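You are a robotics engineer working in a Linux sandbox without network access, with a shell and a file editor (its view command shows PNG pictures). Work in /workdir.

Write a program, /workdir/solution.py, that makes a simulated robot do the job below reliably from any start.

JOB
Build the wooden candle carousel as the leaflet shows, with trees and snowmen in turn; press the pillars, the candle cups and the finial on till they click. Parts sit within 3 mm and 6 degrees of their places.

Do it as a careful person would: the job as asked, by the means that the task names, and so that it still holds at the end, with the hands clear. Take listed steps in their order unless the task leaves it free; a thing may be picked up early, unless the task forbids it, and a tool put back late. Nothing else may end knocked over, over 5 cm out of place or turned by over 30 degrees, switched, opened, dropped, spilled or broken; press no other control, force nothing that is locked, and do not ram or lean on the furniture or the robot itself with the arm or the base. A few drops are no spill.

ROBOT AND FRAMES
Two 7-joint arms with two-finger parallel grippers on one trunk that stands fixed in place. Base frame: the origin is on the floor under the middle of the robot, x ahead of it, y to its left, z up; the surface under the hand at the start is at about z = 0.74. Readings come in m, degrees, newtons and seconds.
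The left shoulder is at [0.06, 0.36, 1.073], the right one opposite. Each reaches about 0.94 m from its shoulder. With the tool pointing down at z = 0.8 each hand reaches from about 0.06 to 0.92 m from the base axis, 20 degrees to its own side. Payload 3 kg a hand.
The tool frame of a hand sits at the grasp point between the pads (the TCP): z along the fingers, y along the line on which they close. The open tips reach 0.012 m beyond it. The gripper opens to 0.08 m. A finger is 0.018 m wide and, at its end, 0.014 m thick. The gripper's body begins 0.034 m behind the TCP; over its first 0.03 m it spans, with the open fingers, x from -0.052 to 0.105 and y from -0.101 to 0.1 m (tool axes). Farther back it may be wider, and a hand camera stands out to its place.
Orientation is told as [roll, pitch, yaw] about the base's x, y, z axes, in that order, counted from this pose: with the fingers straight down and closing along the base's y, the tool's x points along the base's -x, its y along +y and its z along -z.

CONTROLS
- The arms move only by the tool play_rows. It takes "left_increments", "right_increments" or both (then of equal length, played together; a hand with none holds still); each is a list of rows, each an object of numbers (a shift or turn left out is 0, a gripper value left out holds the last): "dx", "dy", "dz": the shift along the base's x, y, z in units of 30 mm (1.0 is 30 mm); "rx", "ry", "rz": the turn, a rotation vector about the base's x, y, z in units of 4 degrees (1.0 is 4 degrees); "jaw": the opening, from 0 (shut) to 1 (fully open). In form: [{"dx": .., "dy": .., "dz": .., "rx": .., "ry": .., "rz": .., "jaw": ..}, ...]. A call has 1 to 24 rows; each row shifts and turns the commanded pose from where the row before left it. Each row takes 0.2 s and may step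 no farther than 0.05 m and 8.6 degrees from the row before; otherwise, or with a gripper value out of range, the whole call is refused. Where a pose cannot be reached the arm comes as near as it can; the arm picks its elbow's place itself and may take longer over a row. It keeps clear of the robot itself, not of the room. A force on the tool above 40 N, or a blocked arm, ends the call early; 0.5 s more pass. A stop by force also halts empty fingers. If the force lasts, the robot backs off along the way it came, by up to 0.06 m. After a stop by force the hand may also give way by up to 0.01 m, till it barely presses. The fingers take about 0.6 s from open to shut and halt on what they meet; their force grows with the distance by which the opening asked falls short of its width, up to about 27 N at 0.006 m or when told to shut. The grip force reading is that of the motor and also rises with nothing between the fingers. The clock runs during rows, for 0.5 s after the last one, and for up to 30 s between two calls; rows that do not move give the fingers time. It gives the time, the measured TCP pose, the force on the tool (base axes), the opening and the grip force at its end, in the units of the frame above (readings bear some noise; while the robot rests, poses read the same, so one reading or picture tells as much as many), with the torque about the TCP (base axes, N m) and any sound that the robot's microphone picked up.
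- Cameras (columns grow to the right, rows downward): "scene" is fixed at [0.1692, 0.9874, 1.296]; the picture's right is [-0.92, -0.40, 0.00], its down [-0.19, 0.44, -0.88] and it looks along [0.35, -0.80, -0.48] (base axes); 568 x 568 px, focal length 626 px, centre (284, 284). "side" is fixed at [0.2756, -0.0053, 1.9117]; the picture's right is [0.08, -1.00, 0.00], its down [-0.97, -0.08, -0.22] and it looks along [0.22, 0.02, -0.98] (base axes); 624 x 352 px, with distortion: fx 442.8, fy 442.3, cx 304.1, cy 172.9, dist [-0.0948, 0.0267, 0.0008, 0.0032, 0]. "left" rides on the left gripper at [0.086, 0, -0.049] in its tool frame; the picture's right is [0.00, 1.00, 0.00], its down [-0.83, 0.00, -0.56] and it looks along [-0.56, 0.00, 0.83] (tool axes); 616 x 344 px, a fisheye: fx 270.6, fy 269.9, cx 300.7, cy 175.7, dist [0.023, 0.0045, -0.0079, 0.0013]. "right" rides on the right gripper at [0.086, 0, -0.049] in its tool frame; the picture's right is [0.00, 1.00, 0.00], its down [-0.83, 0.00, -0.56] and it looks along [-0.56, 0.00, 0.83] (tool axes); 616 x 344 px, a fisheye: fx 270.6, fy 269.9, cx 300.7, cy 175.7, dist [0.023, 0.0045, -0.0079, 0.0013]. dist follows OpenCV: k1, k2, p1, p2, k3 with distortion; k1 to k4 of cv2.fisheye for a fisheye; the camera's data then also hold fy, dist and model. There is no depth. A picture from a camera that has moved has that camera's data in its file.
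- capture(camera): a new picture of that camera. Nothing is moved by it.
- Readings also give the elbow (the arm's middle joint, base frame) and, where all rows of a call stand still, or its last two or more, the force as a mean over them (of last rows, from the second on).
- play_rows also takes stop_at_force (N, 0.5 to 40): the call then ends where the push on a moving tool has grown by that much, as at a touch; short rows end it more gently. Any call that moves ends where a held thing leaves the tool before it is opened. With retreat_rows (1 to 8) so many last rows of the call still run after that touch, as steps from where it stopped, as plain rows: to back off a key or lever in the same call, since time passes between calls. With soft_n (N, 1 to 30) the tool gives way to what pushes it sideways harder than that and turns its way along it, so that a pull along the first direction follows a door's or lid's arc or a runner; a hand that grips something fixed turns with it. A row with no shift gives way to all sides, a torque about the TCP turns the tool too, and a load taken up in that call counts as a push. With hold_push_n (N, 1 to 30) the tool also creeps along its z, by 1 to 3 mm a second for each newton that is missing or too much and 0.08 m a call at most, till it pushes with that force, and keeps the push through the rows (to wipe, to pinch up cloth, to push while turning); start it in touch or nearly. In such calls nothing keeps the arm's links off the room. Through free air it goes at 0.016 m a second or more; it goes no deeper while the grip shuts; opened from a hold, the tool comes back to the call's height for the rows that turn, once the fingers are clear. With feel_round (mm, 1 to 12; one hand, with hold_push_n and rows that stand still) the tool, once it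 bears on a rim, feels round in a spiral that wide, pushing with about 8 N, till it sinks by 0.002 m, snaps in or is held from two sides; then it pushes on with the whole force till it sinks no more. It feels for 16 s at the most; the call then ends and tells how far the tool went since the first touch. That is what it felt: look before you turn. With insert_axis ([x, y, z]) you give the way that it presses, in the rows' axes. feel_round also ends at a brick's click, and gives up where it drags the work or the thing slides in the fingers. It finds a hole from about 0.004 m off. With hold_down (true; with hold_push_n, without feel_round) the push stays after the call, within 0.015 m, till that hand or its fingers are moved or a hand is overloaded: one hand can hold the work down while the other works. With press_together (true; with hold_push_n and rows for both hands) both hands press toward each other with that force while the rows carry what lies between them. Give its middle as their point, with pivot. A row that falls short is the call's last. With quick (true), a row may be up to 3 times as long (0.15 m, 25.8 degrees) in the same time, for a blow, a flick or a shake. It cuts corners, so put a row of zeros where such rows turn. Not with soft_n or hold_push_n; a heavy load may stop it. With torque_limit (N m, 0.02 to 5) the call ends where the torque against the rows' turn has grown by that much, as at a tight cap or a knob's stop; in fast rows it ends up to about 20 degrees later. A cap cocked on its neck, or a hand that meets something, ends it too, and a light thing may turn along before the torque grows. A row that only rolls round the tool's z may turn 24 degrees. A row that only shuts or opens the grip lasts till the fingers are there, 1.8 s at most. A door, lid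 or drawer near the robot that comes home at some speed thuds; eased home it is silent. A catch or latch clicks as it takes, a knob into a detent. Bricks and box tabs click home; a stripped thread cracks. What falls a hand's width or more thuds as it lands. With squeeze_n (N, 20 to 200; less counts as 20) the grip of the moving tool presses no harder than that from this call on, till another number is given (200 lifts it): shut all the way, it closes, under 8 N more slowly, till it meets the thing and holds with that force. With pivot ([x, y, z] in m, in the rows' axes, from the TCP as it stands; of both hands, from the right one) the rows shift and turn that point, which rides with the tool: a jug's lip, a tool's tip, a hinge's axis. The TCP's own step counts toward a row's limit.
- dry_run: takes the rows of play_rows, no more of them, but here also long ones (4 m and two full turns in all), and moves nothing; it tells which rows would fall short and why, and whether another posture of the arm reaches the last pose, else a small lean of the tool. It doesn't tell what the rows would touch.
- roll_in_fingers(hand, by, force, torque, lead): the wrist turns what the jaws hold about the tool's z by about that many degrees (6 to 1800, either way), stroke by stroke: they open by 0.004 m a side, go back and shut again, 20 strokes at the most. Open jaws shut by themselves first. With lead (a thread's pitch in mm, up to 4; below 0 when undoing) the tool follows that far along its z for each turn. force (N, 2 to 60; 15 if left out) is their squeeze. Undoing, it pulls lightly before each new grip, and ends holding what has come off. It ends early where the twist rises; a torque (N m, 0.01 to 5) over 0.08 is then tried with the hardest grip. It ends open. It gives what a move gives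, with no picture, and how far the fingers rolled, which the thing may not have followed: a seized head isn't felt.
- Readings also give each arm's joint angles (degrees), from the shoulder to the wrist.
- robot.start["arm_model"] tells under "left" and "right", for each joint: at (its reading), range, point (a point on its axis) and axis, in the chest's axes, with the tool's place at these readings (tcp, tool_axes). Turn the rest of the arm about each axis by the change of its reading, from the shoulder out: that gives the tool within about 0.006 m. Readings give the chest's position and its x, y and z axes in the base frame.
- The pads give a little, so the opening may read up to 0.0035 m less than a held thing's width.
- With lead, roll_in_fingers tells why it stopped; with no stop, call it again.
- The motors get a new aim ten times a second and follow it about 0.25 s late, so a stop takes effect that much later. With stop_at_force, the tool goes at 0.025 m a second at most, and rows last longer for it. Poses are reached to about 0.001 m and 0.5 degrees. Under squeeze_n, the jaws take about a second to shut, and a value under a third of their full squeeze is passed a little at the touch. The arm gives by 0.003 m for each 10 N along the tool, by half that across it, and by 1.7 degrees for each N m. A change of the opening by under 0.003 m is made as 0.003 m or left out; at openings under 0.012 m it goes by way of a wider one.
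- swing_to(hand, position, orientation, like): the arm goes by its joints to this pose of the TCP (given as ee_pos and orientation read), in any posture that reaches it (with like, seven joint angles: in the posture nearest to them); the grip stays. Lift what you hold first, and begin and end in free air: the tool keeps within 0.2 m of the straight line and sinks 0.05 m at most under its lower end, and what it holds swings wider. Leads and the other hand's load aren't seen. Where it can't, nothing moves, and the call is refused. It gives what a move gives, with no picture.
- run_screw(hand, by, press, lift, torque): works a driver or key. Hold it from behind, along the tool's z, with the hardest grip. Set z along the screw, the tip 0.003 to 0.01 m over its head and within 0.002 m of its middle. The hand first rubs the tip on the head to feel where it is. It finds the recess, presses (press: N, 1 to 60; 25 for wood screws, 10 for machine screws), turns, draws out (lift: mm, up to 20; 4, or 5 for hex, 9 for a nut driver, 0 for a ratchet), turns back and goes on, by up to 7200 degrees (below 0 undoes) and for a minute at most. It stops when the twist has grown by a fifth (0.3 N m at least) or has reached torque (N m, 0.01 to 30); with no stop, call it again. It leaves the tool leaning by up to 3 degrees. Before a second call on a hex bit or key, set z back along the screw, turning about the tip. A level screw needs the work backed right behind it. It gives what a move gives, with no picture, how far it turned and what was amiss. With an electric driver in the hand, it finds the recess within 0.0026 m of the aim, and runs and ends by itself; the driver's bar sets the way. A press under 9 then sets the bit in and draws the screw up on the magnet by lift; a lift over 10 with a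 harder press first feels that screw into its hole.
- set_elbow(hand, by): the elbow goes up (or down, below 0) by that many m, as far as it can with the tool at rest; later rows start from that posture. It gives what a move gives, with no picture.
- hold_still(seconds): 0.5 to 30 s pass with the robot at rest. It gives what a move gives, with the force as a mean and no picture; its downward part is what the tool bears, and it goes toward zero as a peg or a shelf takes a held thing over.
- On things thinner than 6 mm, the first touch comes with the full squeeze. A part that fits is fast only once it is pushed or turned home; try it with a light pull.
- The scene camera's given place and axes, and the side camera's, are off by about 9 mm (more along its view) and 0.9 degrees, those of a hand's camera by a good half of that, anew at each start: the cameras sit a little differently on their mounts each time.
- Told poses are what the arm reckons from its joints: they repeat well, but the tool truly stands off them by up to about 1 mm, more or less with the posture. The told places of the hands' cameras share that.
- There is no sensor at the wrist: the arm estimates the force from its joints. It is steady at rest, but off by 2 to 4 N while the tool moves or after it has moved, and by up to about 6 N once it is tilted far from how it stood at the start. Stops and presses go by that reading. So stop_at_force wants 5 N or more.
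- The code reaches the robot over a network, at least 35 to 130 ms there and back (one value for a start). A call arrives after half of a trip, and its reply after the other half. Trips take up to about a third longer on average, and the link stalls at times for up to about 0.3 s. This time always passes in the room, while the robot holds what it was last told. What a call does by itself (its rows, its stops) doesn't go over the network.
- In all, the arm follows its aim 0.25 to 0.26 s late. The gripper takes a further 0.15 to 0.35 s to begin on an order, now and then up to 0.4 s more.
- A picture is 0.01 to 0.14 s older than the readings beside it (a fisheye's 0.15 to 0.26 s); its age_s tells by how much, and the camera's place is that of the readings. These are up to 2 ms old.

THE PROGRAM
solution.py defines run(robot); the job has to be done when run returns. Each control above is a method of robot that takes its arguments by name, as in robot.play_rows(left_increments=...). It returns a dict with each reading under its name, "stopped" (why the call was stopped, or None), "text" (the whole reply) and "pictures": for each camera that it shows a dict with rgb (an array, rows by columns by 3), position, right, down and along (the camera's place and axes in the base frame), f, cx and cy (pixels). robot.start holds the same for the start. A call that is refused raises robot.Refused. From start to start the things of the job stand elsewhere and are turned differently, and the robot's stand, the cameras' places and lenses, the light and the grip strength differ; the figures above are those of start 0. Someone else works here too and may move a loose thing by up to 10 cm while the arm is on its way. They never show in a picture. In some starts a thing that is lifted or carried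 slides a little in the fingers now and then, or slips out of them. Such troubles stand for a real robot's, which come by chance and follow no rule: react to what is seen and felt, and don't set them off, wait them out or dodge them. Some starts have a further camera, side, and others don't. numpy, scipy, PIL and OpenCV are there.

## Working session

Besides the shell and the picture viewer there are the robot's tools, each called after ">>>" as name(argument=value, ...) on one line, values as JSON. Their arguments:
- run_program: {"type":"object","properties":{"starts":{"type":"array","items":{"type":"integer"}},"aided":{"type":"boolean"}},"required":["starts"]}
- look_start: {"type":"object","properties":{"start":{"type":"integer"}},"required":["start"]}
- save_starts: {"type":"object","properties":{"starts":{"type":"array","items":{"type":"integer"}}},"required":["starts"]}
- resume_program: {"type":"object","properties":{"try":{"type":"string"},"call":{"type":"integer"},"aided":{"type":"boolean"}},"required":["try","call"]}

Start 0 reads:
time_s: 0.0
left_ee_pos: [0.6798, 0.1375, 1.0483]
left_orientation: [0.0, 0.0, 0.1]
left_ft_force: [0.0, 0.0, 0.0]
left_torque: [0.0, 0.0, 0.0]
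left_width: 0.0801
left_grip_force: 0.1
left_joint angles: [17.9, 20.4, 2.2, 94.3, -0.8, 65.4, 20.3]
left_elbow: [0.2372, 0.3001, 1.3409]
right_ee_pos: [0.5156, -0.3694, 0.9887]
right_orientation: [0.0, 0.0, 0.0]
right_ft_force: [0.0, 0.0, 0.0]
right_torque: [0.0, 0.0, 0.0]
right_width: 0.0801
right_grip_force: 0.0
right_joint angles: [-1.8, -9.2, 0.6, 142.3, 0.1, 46.9, -1.3]
right_elbow: [0.0911, -0.3599, 1.398]
chest position: [0.0, 0.0002, 1.0732]
chest axes: [[1.0, 0.0004, 0.0], [-0.0004, 1.0, 0.0], [0.0, 0.0, 1.0]]
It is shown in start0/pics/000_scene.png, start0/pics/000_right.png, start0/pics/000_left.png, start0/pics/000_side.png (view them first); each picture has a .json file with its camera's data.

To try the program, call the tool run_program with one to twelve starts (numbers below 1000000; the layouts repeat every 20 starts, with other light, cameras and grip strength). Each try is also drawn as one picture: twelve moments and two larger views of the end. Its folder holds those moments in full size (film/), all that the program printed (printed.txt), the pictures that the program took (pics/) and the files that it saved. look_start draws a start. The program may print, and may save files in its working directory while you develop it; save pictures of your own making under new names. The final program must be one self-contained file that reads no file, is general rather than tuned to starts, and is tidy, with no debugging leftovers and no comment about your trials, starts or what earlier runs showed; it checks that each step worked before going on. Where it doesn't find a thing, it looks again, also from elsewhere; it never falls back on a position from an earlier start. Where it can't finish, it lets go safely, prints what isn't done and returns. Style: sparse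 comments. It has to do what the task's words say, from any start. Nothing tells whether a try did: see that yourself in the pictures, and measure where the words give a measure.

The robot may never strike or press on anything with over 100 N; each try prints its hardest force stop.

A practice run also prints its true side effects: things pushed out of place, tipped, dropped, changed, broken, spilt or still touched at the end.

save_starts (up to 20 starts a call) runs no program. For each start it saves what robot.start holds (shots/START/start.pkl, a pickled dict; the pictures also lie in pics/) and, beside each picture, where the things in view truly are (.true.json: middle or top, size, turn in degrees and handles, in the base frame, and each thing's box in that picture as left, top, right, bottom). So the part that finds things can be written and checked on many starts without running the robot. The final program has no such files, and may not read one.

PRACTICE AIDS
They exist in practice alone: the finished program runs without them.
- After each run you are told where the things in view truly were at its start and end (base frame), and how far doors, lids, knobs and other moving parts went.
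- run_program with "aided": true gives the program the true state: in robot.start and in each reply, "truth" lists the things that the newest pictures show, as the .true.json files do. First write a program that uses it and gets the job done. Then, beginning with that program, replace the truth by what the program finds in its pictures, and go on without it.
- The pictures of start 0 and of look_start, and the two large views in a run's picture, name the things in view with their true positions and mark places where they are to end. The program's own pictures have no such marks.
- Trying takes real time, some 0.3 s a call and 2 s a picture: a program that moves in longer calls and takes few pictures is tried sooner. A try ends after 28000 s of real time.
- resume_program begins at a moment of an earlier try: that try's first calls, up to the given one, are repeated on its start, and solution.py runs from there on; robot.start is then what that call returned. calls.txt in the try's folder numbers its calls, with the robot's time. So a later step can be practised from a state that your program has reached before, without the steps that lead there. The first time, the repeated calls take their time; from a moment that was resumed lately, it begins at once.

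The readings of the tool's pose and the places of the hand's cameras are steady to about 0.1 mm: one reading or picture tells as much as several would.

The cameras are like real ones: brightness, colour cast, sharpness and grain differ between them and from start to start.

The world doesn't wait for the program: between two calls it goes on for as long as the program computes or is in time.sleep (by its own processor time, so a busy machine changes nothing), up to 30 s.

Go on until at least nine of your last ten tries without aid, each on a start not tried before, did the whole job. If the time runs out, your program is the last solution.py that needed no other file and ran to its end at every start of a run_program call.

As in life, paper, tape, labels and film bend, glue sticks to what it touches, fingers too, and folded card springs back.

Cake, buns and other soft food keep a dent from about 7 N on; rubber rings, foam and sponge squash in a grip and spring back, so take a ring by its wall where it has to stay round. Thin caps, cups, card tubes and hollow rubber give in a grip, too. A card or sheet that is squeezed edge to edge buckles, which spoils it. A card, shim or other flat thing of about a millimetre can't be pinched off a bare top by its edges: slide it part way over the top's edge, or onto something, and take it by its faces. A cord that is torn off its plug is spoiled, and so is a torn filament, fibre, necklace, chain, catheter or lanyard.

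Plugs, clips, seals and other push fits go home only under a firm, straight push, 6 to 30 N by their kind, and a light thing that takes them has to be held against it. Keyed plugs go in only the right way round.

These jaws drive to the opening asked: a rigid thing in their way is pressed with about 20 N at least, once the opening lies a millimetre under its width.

```bash
cd /workdir; ls -laR . | head -50; cat start0/pics/*.json; nproc; free -g; python3 -V
```

```text
.:
total 16
drwxr-xr-x  4 agent agent 4096 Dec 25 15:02 .
drwxr-xr-x 22 root  root  4096 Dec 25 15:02 ..
drwxr-xr-x  2 agent agent 4096 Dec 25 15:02 pics
drwxr-xr-x  3 agent agent 4096 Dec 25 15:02 start0

./pics:
total 8
drwxr-xr-x 2 agent agent 4096 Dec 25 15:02 .
drwxr-xr-x 4 agent agent 4096 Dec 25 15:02 ..

./start0:
total 12
drwxr-xr-x 3 agent agent 4096 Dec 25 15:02 .
drwxr-xr-x 4 agent agent 4096 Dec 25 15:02 ..
drwxr-xr-x 2 agent agent 4096 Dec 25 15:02 pics

./start0/pics:
total 1512
drwxr-xr-x 2 agent agent   4096 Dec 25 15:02 .
drwxr-xr-x 3 agent agent   4096 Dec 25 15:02 ..
-rw-r--r-- 1 agent agent    270 Jan  1  1970 000_left.json
-rw-r--r-- 1 agent agent 325230 Jan  1  1970 000_left.png
-rw-r--r-- 1 agent agent    272 Jan  1  1970 000_right.json
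-rw-r--r-- 1 agent agent 284425 Jan  1  1970 000_right.png
-rw-r--r-- 1 agent agent    196 Jan  1  1970 000_scene.json
-rw-r--r-- 1 agent agent 545798 Jan  1  1970 000_scene.png
-rw-r--r-- 1 agent agent    277 Jan  1  1970 000_side.json
-rw-r--r-- 1 agent agent 359208 Jan  1  1970 000_side.png
{"position": [0.593, 0.1374, 1.0984], "right": [-0.0014, 1.0, -0.0004], "down": [0.8261, 0.0014, 0.5634], "along": [0.5634, 0.0004, -0.8261], "f": 270.6, "cx": 300.7, "cy": 175.7, "fy": 269.9, "dist": [0.023, 0.0045, -0.0079, 0.0013], "model": "fisheye", "age_s": 0.179}{"position": [0.429, -0.3688, 1.0387], "right": [-0.0007, 1.0, -0.0006], "down": [0.8262, 0.0009, 0.5633], "along": [0.5633, -0.0001, -0.8262], "f": 270.6, "cx": 300.7, "cy": 175.7, "fy": 269.9, "dist": [0.023, 0.0045, -0.0079, 0.0013], "model": "fisheye", "age_s": 0.191}{"position": [0.1692, 0.9874, 1.296], "right": [-0.9162, -0.4008, 0.0], "down": [-0.1938, 0.443, -0.8753], "along": [0.3508, -0.802, -0.4835], "f": 626.1, "cx": 284.0, "cy": 284.0, "age_s": 0.059}{"position": [0.2756, -0.0053, 1.9117], "right": [0.0803, -0.9968, 0.0], "down": [-0.9724, -0.0783, -0.2196], "along": [0.2189, 0.0176, -0.9756], "f": 442.8, "cx": 304.1, "cy": 172.9, "fy": 442.3, "dist": [-0.0948, 0.0267, 0.0008, 0.0032, 0], "model": "radial", "age_s": 0.033}2
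               total        used        free      shared  buff/cache   available
Mem:               3           0           3           0           0           3
Swap:              0           0           0
Python 3.13.15
```

View /workdir/start0/pics/000_scene.png

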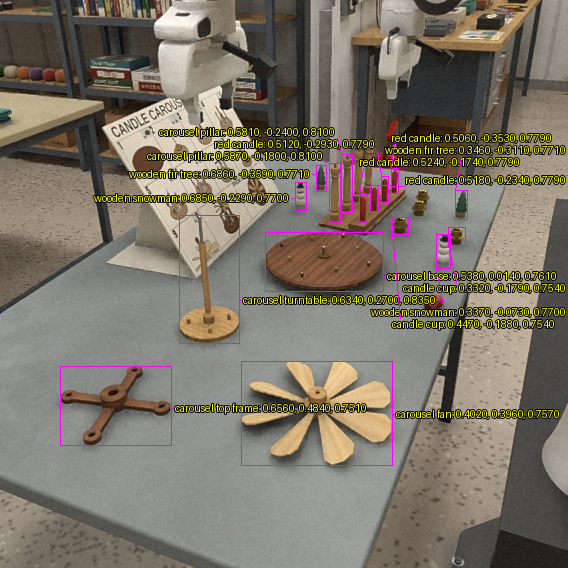

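View /workdir/start0/pics/000_right.png

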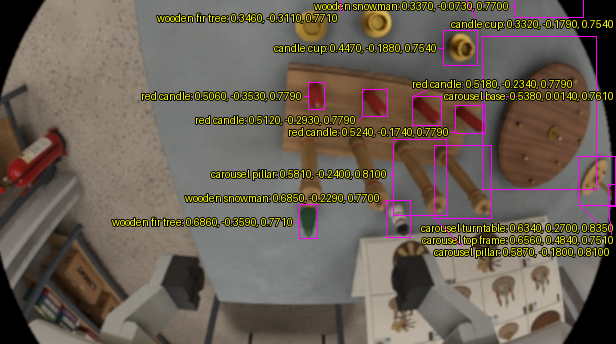

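View /workdir/start0/pics/000_left.png

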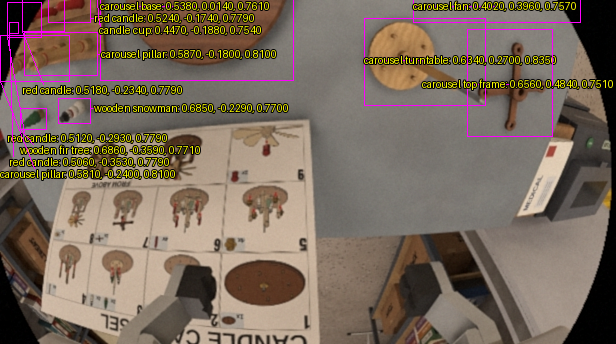

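View /workdir/start0/pics/000_side.png

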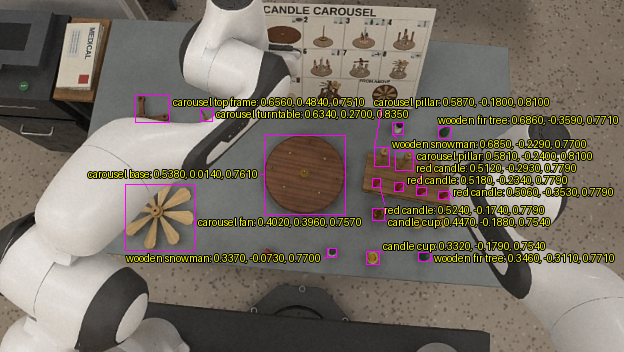

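>>> save_starts(starts=[0,1,2,3,4,5,6,7,8,9,10,11,12,13,14,15,16,17,18,19])

```text
shots/0: start.pkl, pics/000_scene.true.json, pics/000_right.true.json, pics/000_left.true.json, pics/000_side.true.json
shots/1: start.pkl, pics/000_scene.true.json, pics/000_right.true.json, pics/000_left.true.json, pics/000_side.true.json
shots/2: start.pkl, pics/000_scene.true.json, pics/000_right.true.json, pics/000_left.true.json, pics/000_side.true.json
shots/3: start.pkl, pics/000_scene.true.json, pics/000_right.true.json, pics/000_left.true.json, pics/000_side.true.json
shots/4: start.pkl, pics/000_scene.true.json, pics/000_right.true.json, pics/000_left.true.json, pics/000_side.true.json
shots/5: start.pkl, pics/000_scene.true.json, pics/000_right.true.json, pics/000_left.true.json, pics/000_side.true.json
shots/6: start.pkl, pics/000_scene.true.json, pics/000_right.true.json, pics/000_left.true.json, pics/000_side.true.json
shots/7: start.pkl, pics/000_scene.true.json, pics/000_right.true.json, pics/000_left.true.json, pics/000_side.true.json
shots/8: start.pkl, pics/000_scene.true.json, pics/000_right.true.json, pics/000_left.true.json, pics/000_side.true.json
shots/9: start.pkl, pics/000_scene.true.json, pics/000_right.true.json, pics/000_left.true.json, pics/000_side.true.json
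shots/10: start.pkl, pics/000_scene.true.json, pics/000_right.true.json, pics/000_left.true.json, pics/000_side.true.json
shots/11: start.pkl, pics/000_scene.true.json, pics/000_right.true.json, pics/000_left.true.json, pics/000_side.true.json
shots/12: start.pkl, pics/000_scene.true.json, pics/000_right.true.json, pics/000_left.true.json, pics/000_side.true.json
shots/13: start.pkl, pics/000_scene.true.json, pics/000_right.true.json, pics/000_left.true.json, pics/000_side.true.json
shots/14: start.pkl, pics/000_scene.true.json, pics/000_right.true.json, pics/000_left.true.json, pics/000_side.true.json
shots/15: start.pkl, pics/000_scene.true.json, pics/000_right.true.json, pics/000_left.true.json, pics/000_side.true.json
shots/16: start.pkl, pics/000_scene.true.json, pics/000_right.true.json, pics/000_left.true.json, pics/000_side.true.json
shots/17: start.pkl, pics/000_scene.true.json, pics/000_right.true.json, pics/000_left.true.json, pics/000_side.true.json
shots/18: start.pkl, pics/000_scene.true.json, pics/000_right.true.json, pics/000_left.true.json, pics/000_side.true.json
shots/19: start.pkl, pics/000_scene.true.json, pics/000_right.true.json, pics/000_left.true.json, pics/000_side.true.json
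```

```bash
cd /workdir; ls shots/0 shots/0/pics; cat shots/0/pics/000_scene.true.json; echo; python3 -c "
import pickle
d=pickle.load(open('shots/0/start.pkl','rb'))
for k,v in d.items():
    if k=='pictures':
        for c,p in v.items(): print(c,{a:(b if a!='rgb' else b.shape) for a,b in p.items()})
    else: print(k,v)
"; pip list 2>/dev/null; which gcc g++ cc clang
```

```text
shots/0:
pics
start.pkl

shots/0/pics:
000_left.json
000_left.png
000_left.true.json
000_right.json
000_right.png
000_right.true.json
000_scene.json
000_scene.png
000_scene.true.json
000_side.json
000_side.png
000_side.true.json
{"time_s": 0.0, "things": [{"name": "carousel base", "centre": [0.538, 0.014, 0.761], "size": [0.216, 0.216, 0.043], "yaw": -95.0, "tilt": 0, "foot_top_z": [0.74, 0.783], "box": [265, 232, 383, 291]}, {"name": "carousel turntable", "centre": [0.634, 0.27, 0.835], "size": [0.094, 0.094, 0.191], "yaw": 33.0, "tilt": 0, "foot_top_z": [0.74, 0.931], "box": [179, 215, 239, 343]}, {"name": "wooden snowman", "centre": [0.337, -0.073, 0.77], "size": [0.024, 0.024, 0.061], "yaw": -56.0, "tilt": 0, "foot_top_z": [0.74, 0.801], "box": [436, 234, 450, 268]}, {"name": "red candle", "centre": [0.524, -0.174, 0.779], "size": [0.014, 0.014, 0.063], "yaw": -96.0, "tilt": 0, "foot_top_z": [0.748, 0.811], "box": [359, 194, 367, 222]}, {"name": "wooden fir tree", "centre": [0.346, -0.311, 0.771], "size": [0.025, 0.025, 0.062], "yaw": 138.0, "tilt": 0, "foot_top_z": [0.74, 0.802], "box": [455, 190, 467, 219]}, {"name": "red candle", "centre": [0.518, -0.234, 0.779], "size": [0.014, 0.014, 0.063], "yaw": -96.0, "tilt": 0, "foot_top_z": [0.748, 0.811], "box": [370, 185, 378, 211]}, {"name": "wooden snowman", "centre": [0.685, -0.229, 0.77], "size": [0.024, 0.024, 0.061], "yaw": 179.0, "tilt":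 0, "foot_top_z": [0.74, 0.801], "box": [295, 182, 306, 210]}, {"name": "red candle", "centre": [0.512, -0.293, 0.779], "size": [0.014, 0.014, 0.063], "yaw": -96.0, "tilt": 0, "foot_top_z": [0.748, 0.811], "box": [381, 176, 388, 202]}, {"name": "wooden fir tree", "centre": [0.686, -0.359, 0.771], "size": [0.025, 0.025, 0.062], "yaw": 129.0, "tilt": 0, "foot_top_z": [0.74, 0.802], "box": [316, 165, 326, 191]}, {"name": "red candle", "centre": [0.506, -0.353, 0.779], "size": [0.014, 0.014, 0.063], "yaw": -96.0, "tilt": 0, "foot_top_z": [0.748, 0.811], "box": [391, 168, 398, 193]}, {"name": "carousel top frame", "centre": [0.656, 0.484, 0.751], "size": [0.115, 0.115, 0.022], "yaw": -122.0, "tilt": 0, "foot_top_z": [0.74, 0.762], "box": [60, 366, 171, 445]}, {"name": "carousel fan", "centre": [0.402, 0.396, 0.757], "size": [0.2, 0.2, 0.034], "yaw": 39.0, "tilt": 0, "foot_top_z": [0.74, 0.774], "box": [241, 361, 392, 465]}, {"name": "carousel pillar", "centre": [0.587, -0.18, 0.81], "size": [0.02, 0.02, 0.125], "yaw": -96.0, "tilt": 0, "foot_top_z": [0.748, 0.873], "box": [329, 163, 340, 222]}, {"name": "candle cup", "centre": [0.332, -0.179, 0.754], "size": [0.032, 0.032, 0.028], "yaw": 172.0, "tilt": 0, "foot_top_z": [0.74, 0.768], "box": [448, 227, 465, 245]}, {"name": "carousel pillar", "centre": [0.581, -0.24, 0.81], "size": [0.02, 0.02, 0.125], "yaw": -96.0, "tilt": 0, "foot_top_z": [0.748, 0.873], "box": [341, 154, 352, 212]}, {"name": "candle cup", "centre": [0.447, -0.188, 0.754], "size": [0.032, 0.032, 0.028], "yaw": 2.0, "tilt": 0, "foot_top_z": [0.74, 0.768], "box": [392, 217, 408, 234]}]}
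stopped None
text time_s: 0.0
left_ee_pos: [0.6798, 0.1375, 1.0483]
left_orientation: [0.0, 0.0, 0.1]
left_ft_force: [0.0, 0.0, 0.0]
left_torque: [0.0, 0.0, 0.0]
left_width: 0.0801
left_grip_force: 0.1
left_joint angles: [17.9, 20.4, 2.2, 94.3, -0.8, 65.4, 20.3]
left_elbow: [0.2372, 0.3001, 1.3409]
right_ee_pos: [0.5156, -0.3694, 0.9887]
right_orientation: [0.0, 0.0, 0.0]
right_ft_force: [0.0, 0.0, 0.0]
right_torque: [0.0, 0.0, 0.0]
right_width: 0.0801
right_grip_force: 0.0
right_joint angles: [-1.8, -9.2, 0.6, 142.3, 0.1, 46.9, -1.3]
right_elbow: [0.0911, -0.3599, 1.398]
chest position: [0.0, 0.0002, 1.0732]
chest axes: [[1.0, 0.0004, 0.0], [-0.0004, 1.0, 0.0], [0.0, 0.0, 1.0]]
time_s 0.0
left_ee_pos [0.6798, 0.1375, 1.0483]
left_orientation [0.0, 0.0, 0.1]
left_ft_force [0.0, 0.0, 0.0]
left_torque [0.0, 0.0, 0.0]
left_width 0.0801
left_grip_force 0.1
left_joint angles [17.9, 20.4, 2.2, 94.3, -0.8, 65.4, 20.3]
left_elbow [0.2372, 0.3001, 1.3409]
right_ee_pos [0.5156, -0.3694, 0.9887]
right_orientation [0.0, 0.0, 0.0]
right_ft_force [0.0, 0.0, 0.0]
right_torque [0.0, 0.0, 0.0]
right_width 0.0801
right_grip_force 0.0
right_joint angles [-1.8, -9.2, 0.6, 142.3, 0.1, 46.9, -1.3]
right_elbow [0.0911, -0.3599, 1.398]
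chest position [0.0, 0.0002, 1.0732]
chest axes [[1.0, 0.0004, 0.0], [-0.0004, 1.0, 0.0], [0.0, 0.0, 1.0]]
scene {'position': array([0.1692, 0.9874, 1.296 ]), 'right': array([-0.9162, -0.4008,  0.    ]), 'down': array([-0.1938,  0.443 , -0.8753]), 'along': array([ 0.3508, -0.802 , -0.4835]), 'f': 626.1, 'cx': 284.0, 'cy': 284.0, 'age_s': 0.059, 'rgb': (568, 568, 3)}
right {'position': array([ 0.429 , -0.3688,  1.0387]), 'right': array([-7.e-04,  1.e+00, -6.e-04]), 'down': array([0.8262, 0.0009, 0.5633]), 'along': array([ 5.633e-01, -1.000e-04, -8.262e-01]), 'f': 270.6, 'cx': 300.7, 'cy': 175.7, 'fy': 269.9, 'dist': array([ 0.023 ,  0.0045, -0.0079,  0.0013]), 'model': 'fisheye', 'age_s': 0.191, 'rgb': (344, 616, 3)}
left {'position': array([0.593 , 0.1374, 1.0984]), 'right': array([-1.4e-03,  1.0e+00, -4.0e-04]), 'down': array([0.8261, 0.0014, 0.5634]), 'along': array([ 5.634e-01,  4.000e-04, -8.261e-01]), 'f': 270.6, 'cx': 300.7, 'cy': 175.7, 'fy': 269.9, 'dist': array([ 0.023 ,  0.0045, -0.0079,  0.0013]), 'model': 'fisheye', 'age_s': 0.179, 'rgb': (344, 616, 3)}
side {'position': array([ 0.2756, -0.0053,  1.9117]), 'right': array([ 0.0803, -0.9968,  0.    ]), 'down': array([-0.9724, -0.0783, -0.2196]), 'along': array([ 0.2189,  0.0176, -0.9756]), 'f': 442.8, 'cx': 304.1, 'cy': 172.9, 'fy': 442.3, 'dist': array([-0.0948,  0.0267,  0.0008,  0.0032,  0.    ]), 'model': 'radial', 'age_s': 0.033, 'rgb': (352, 624, 3)}
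arm_model {'left': {'at': [17.87, 20.37, 2.2, 94.3, -0.84, 65.38, 20.34], 'range': [[-164.0, 164.0], [-99.0, 99.0], [-164.0, 164.0], [6.0, 174.0], [-164.0, 164.0], [-33.0, 179.0], [-209.0, 119.0]], 'point': [[0.06, 0.36, 0.0], [0.06, 0.36, 0.0], [0.1647, 0.3262, 0.2962], [0.2373, 0.2995, 0.2675], [0.5973, 0.1677, 0.1823], [0.5973, 0.1677, 0.1823], [0.6798, 0.1373, 0.0753]], 'axis': [[0.0, 0.0, -1.0], [0.3069, 0.9517, 0.0], [-0.3313, 0.1068, -0.9374], [0.3409, 0.94, -0.0133], [-0.8525, 0.3151, 0.4171], [0.3467, 0.938, 0.0], [0.0006, -0.0002, 1.0]], 'slides': [False, False, False, False, False, False, False], 'tcp': [0.6798, 0.1373, -0.0247], 'tool_axes': [[-1.0, -0.001, 0.0006], [-0.001, 1.0, 0.0002], [-0.0006, 0.0002, -1.0]]}, 'right': {'at': [-1.79, -9.21, 0.61, 142.34, 0.14, 46.88, -1.31], 'range': [[-164.0, 164.0], [-99.0, 99.0], [-164.0, 164.0], [6.0, 174.0], [-164.0, 164.0], [-33.0, 179.0], [-209.0, 119.0]], 'point': [[0.06, -0.36, 0.0], [0.06, -0.36, 0.0], [0.0094, -0.3584, 0.3119], [0.0909, -0.3601, 0.3251], [0.4274, -0.3675, 0.1228], [0.4274, -0.3675, 0.1228], [0.5154, -0.3694, 0.0158]], 'axis': [[0.0, 0.0, 1.0], [0.0313, 0.9995, 0.0], [-0.16, 0.005, 0.9871], [0.0209, 0.9998, -0.0017], [0.7297, -0.0164, -0.6836], [0.0226, 0.9997, 0.0001], [-0.0001, 0.0001, -1.0]], 'slides': [False, False, False, False, False, False, False], 'tcp': [0.5154, -0.3694, -0.0842], 'tool_axes': [[-1.0, -0.0003, 0.0001], [-0.0003, 1.0, 0.0001], [-0.0001, 0.0001, -1.0]]}}which: no gcc in (/usr/local/sbin:/usr/local/bin:/usr/sbin:/usr/bin:/sbin:/bin)
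which: no g++ in (/usr/local/sbin:/usr/local/bin:/usr/sbin:/usr/bin:/sbin:/bin)
which: no cc in (/usr/local/sbin:/usr/local/bin:/usr/sbin:/usr/bin:/sbin:/bin)
which: no clang in (/usr/local/sbin:/usr/local/bin:/usr/sbin:/usr/bin:/sbin:/bin)
```

```bash
cd /workdir; python3 -c "
import numpy, scipy, cv2, PIL; print(numpy.__version__, scipy.__version__, cv2.__version__, PIL.__version__)
import importlib.metadata as m
print([ (d.name,d.version) for d in m.distributions()])
"
mkdir -p v; cat > mont.py <<'E'
import sys,cv2,numpy as np
def mont(files,cols,out,scale=1.0):
    ims=[cv2.imread(f) if isinstance(f,str) else f for f in files]
    ims=[cv2.resize(i,None,fx=scale,fy=scale,interpolation=cv2.INTER_AREA if scale<1 else cv2.INTER_CUBIC) for i in ims]
    h=max(i.shape[0] for i in ims); w=max(i.shape[1] for i in ims)
    rows=(len(ims)+cols-1)//cols
    M=np.zeros((rows*h,cols*w,3),np.uint8)
    for k,i in enumerate(ims):
        M[k//cols*h:k//cols*h+i.shape[0],k%cols*w:k%cols*w+i.shape[1]]=i
    cv2.imwrite(out,M)
if __name__=='__main__':
    mont(sys.argv[4:],int(sys.argv[2]),sys.argv[1],float(sys.argv[3]))
E
python3 mont.py v/a.jpg 3 1 shots/{0,1,2,3,4,5}/pics/000_scene.png
python3 mont.py v/b.jpg 3 1 shots/{0,1,2,3,4,5,6,7,8,9,10,11}/pics/000_side.png
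```

```text
2.3.5 1.16.1 4.12.0 12.3.0
[('opencv-python-headless', '4.12.0.88'), ('PyOpenGL', '3.1.10'), ('scipy', '1.16.1'), ('pillow', '12.3.0'), ('fsspec', '2024.12.0'), ('numpy', '2.3.5'), ('absl-py', '2.2.2'), ('glfw', '2.10.0'), ('mujoco', '3.10.0'), ('etils', '1.12.0'), ('typing_extensions', '4.15.0'), ('importlib_resources', '6.4.4'), ('zipp', '3.21.0')]
```

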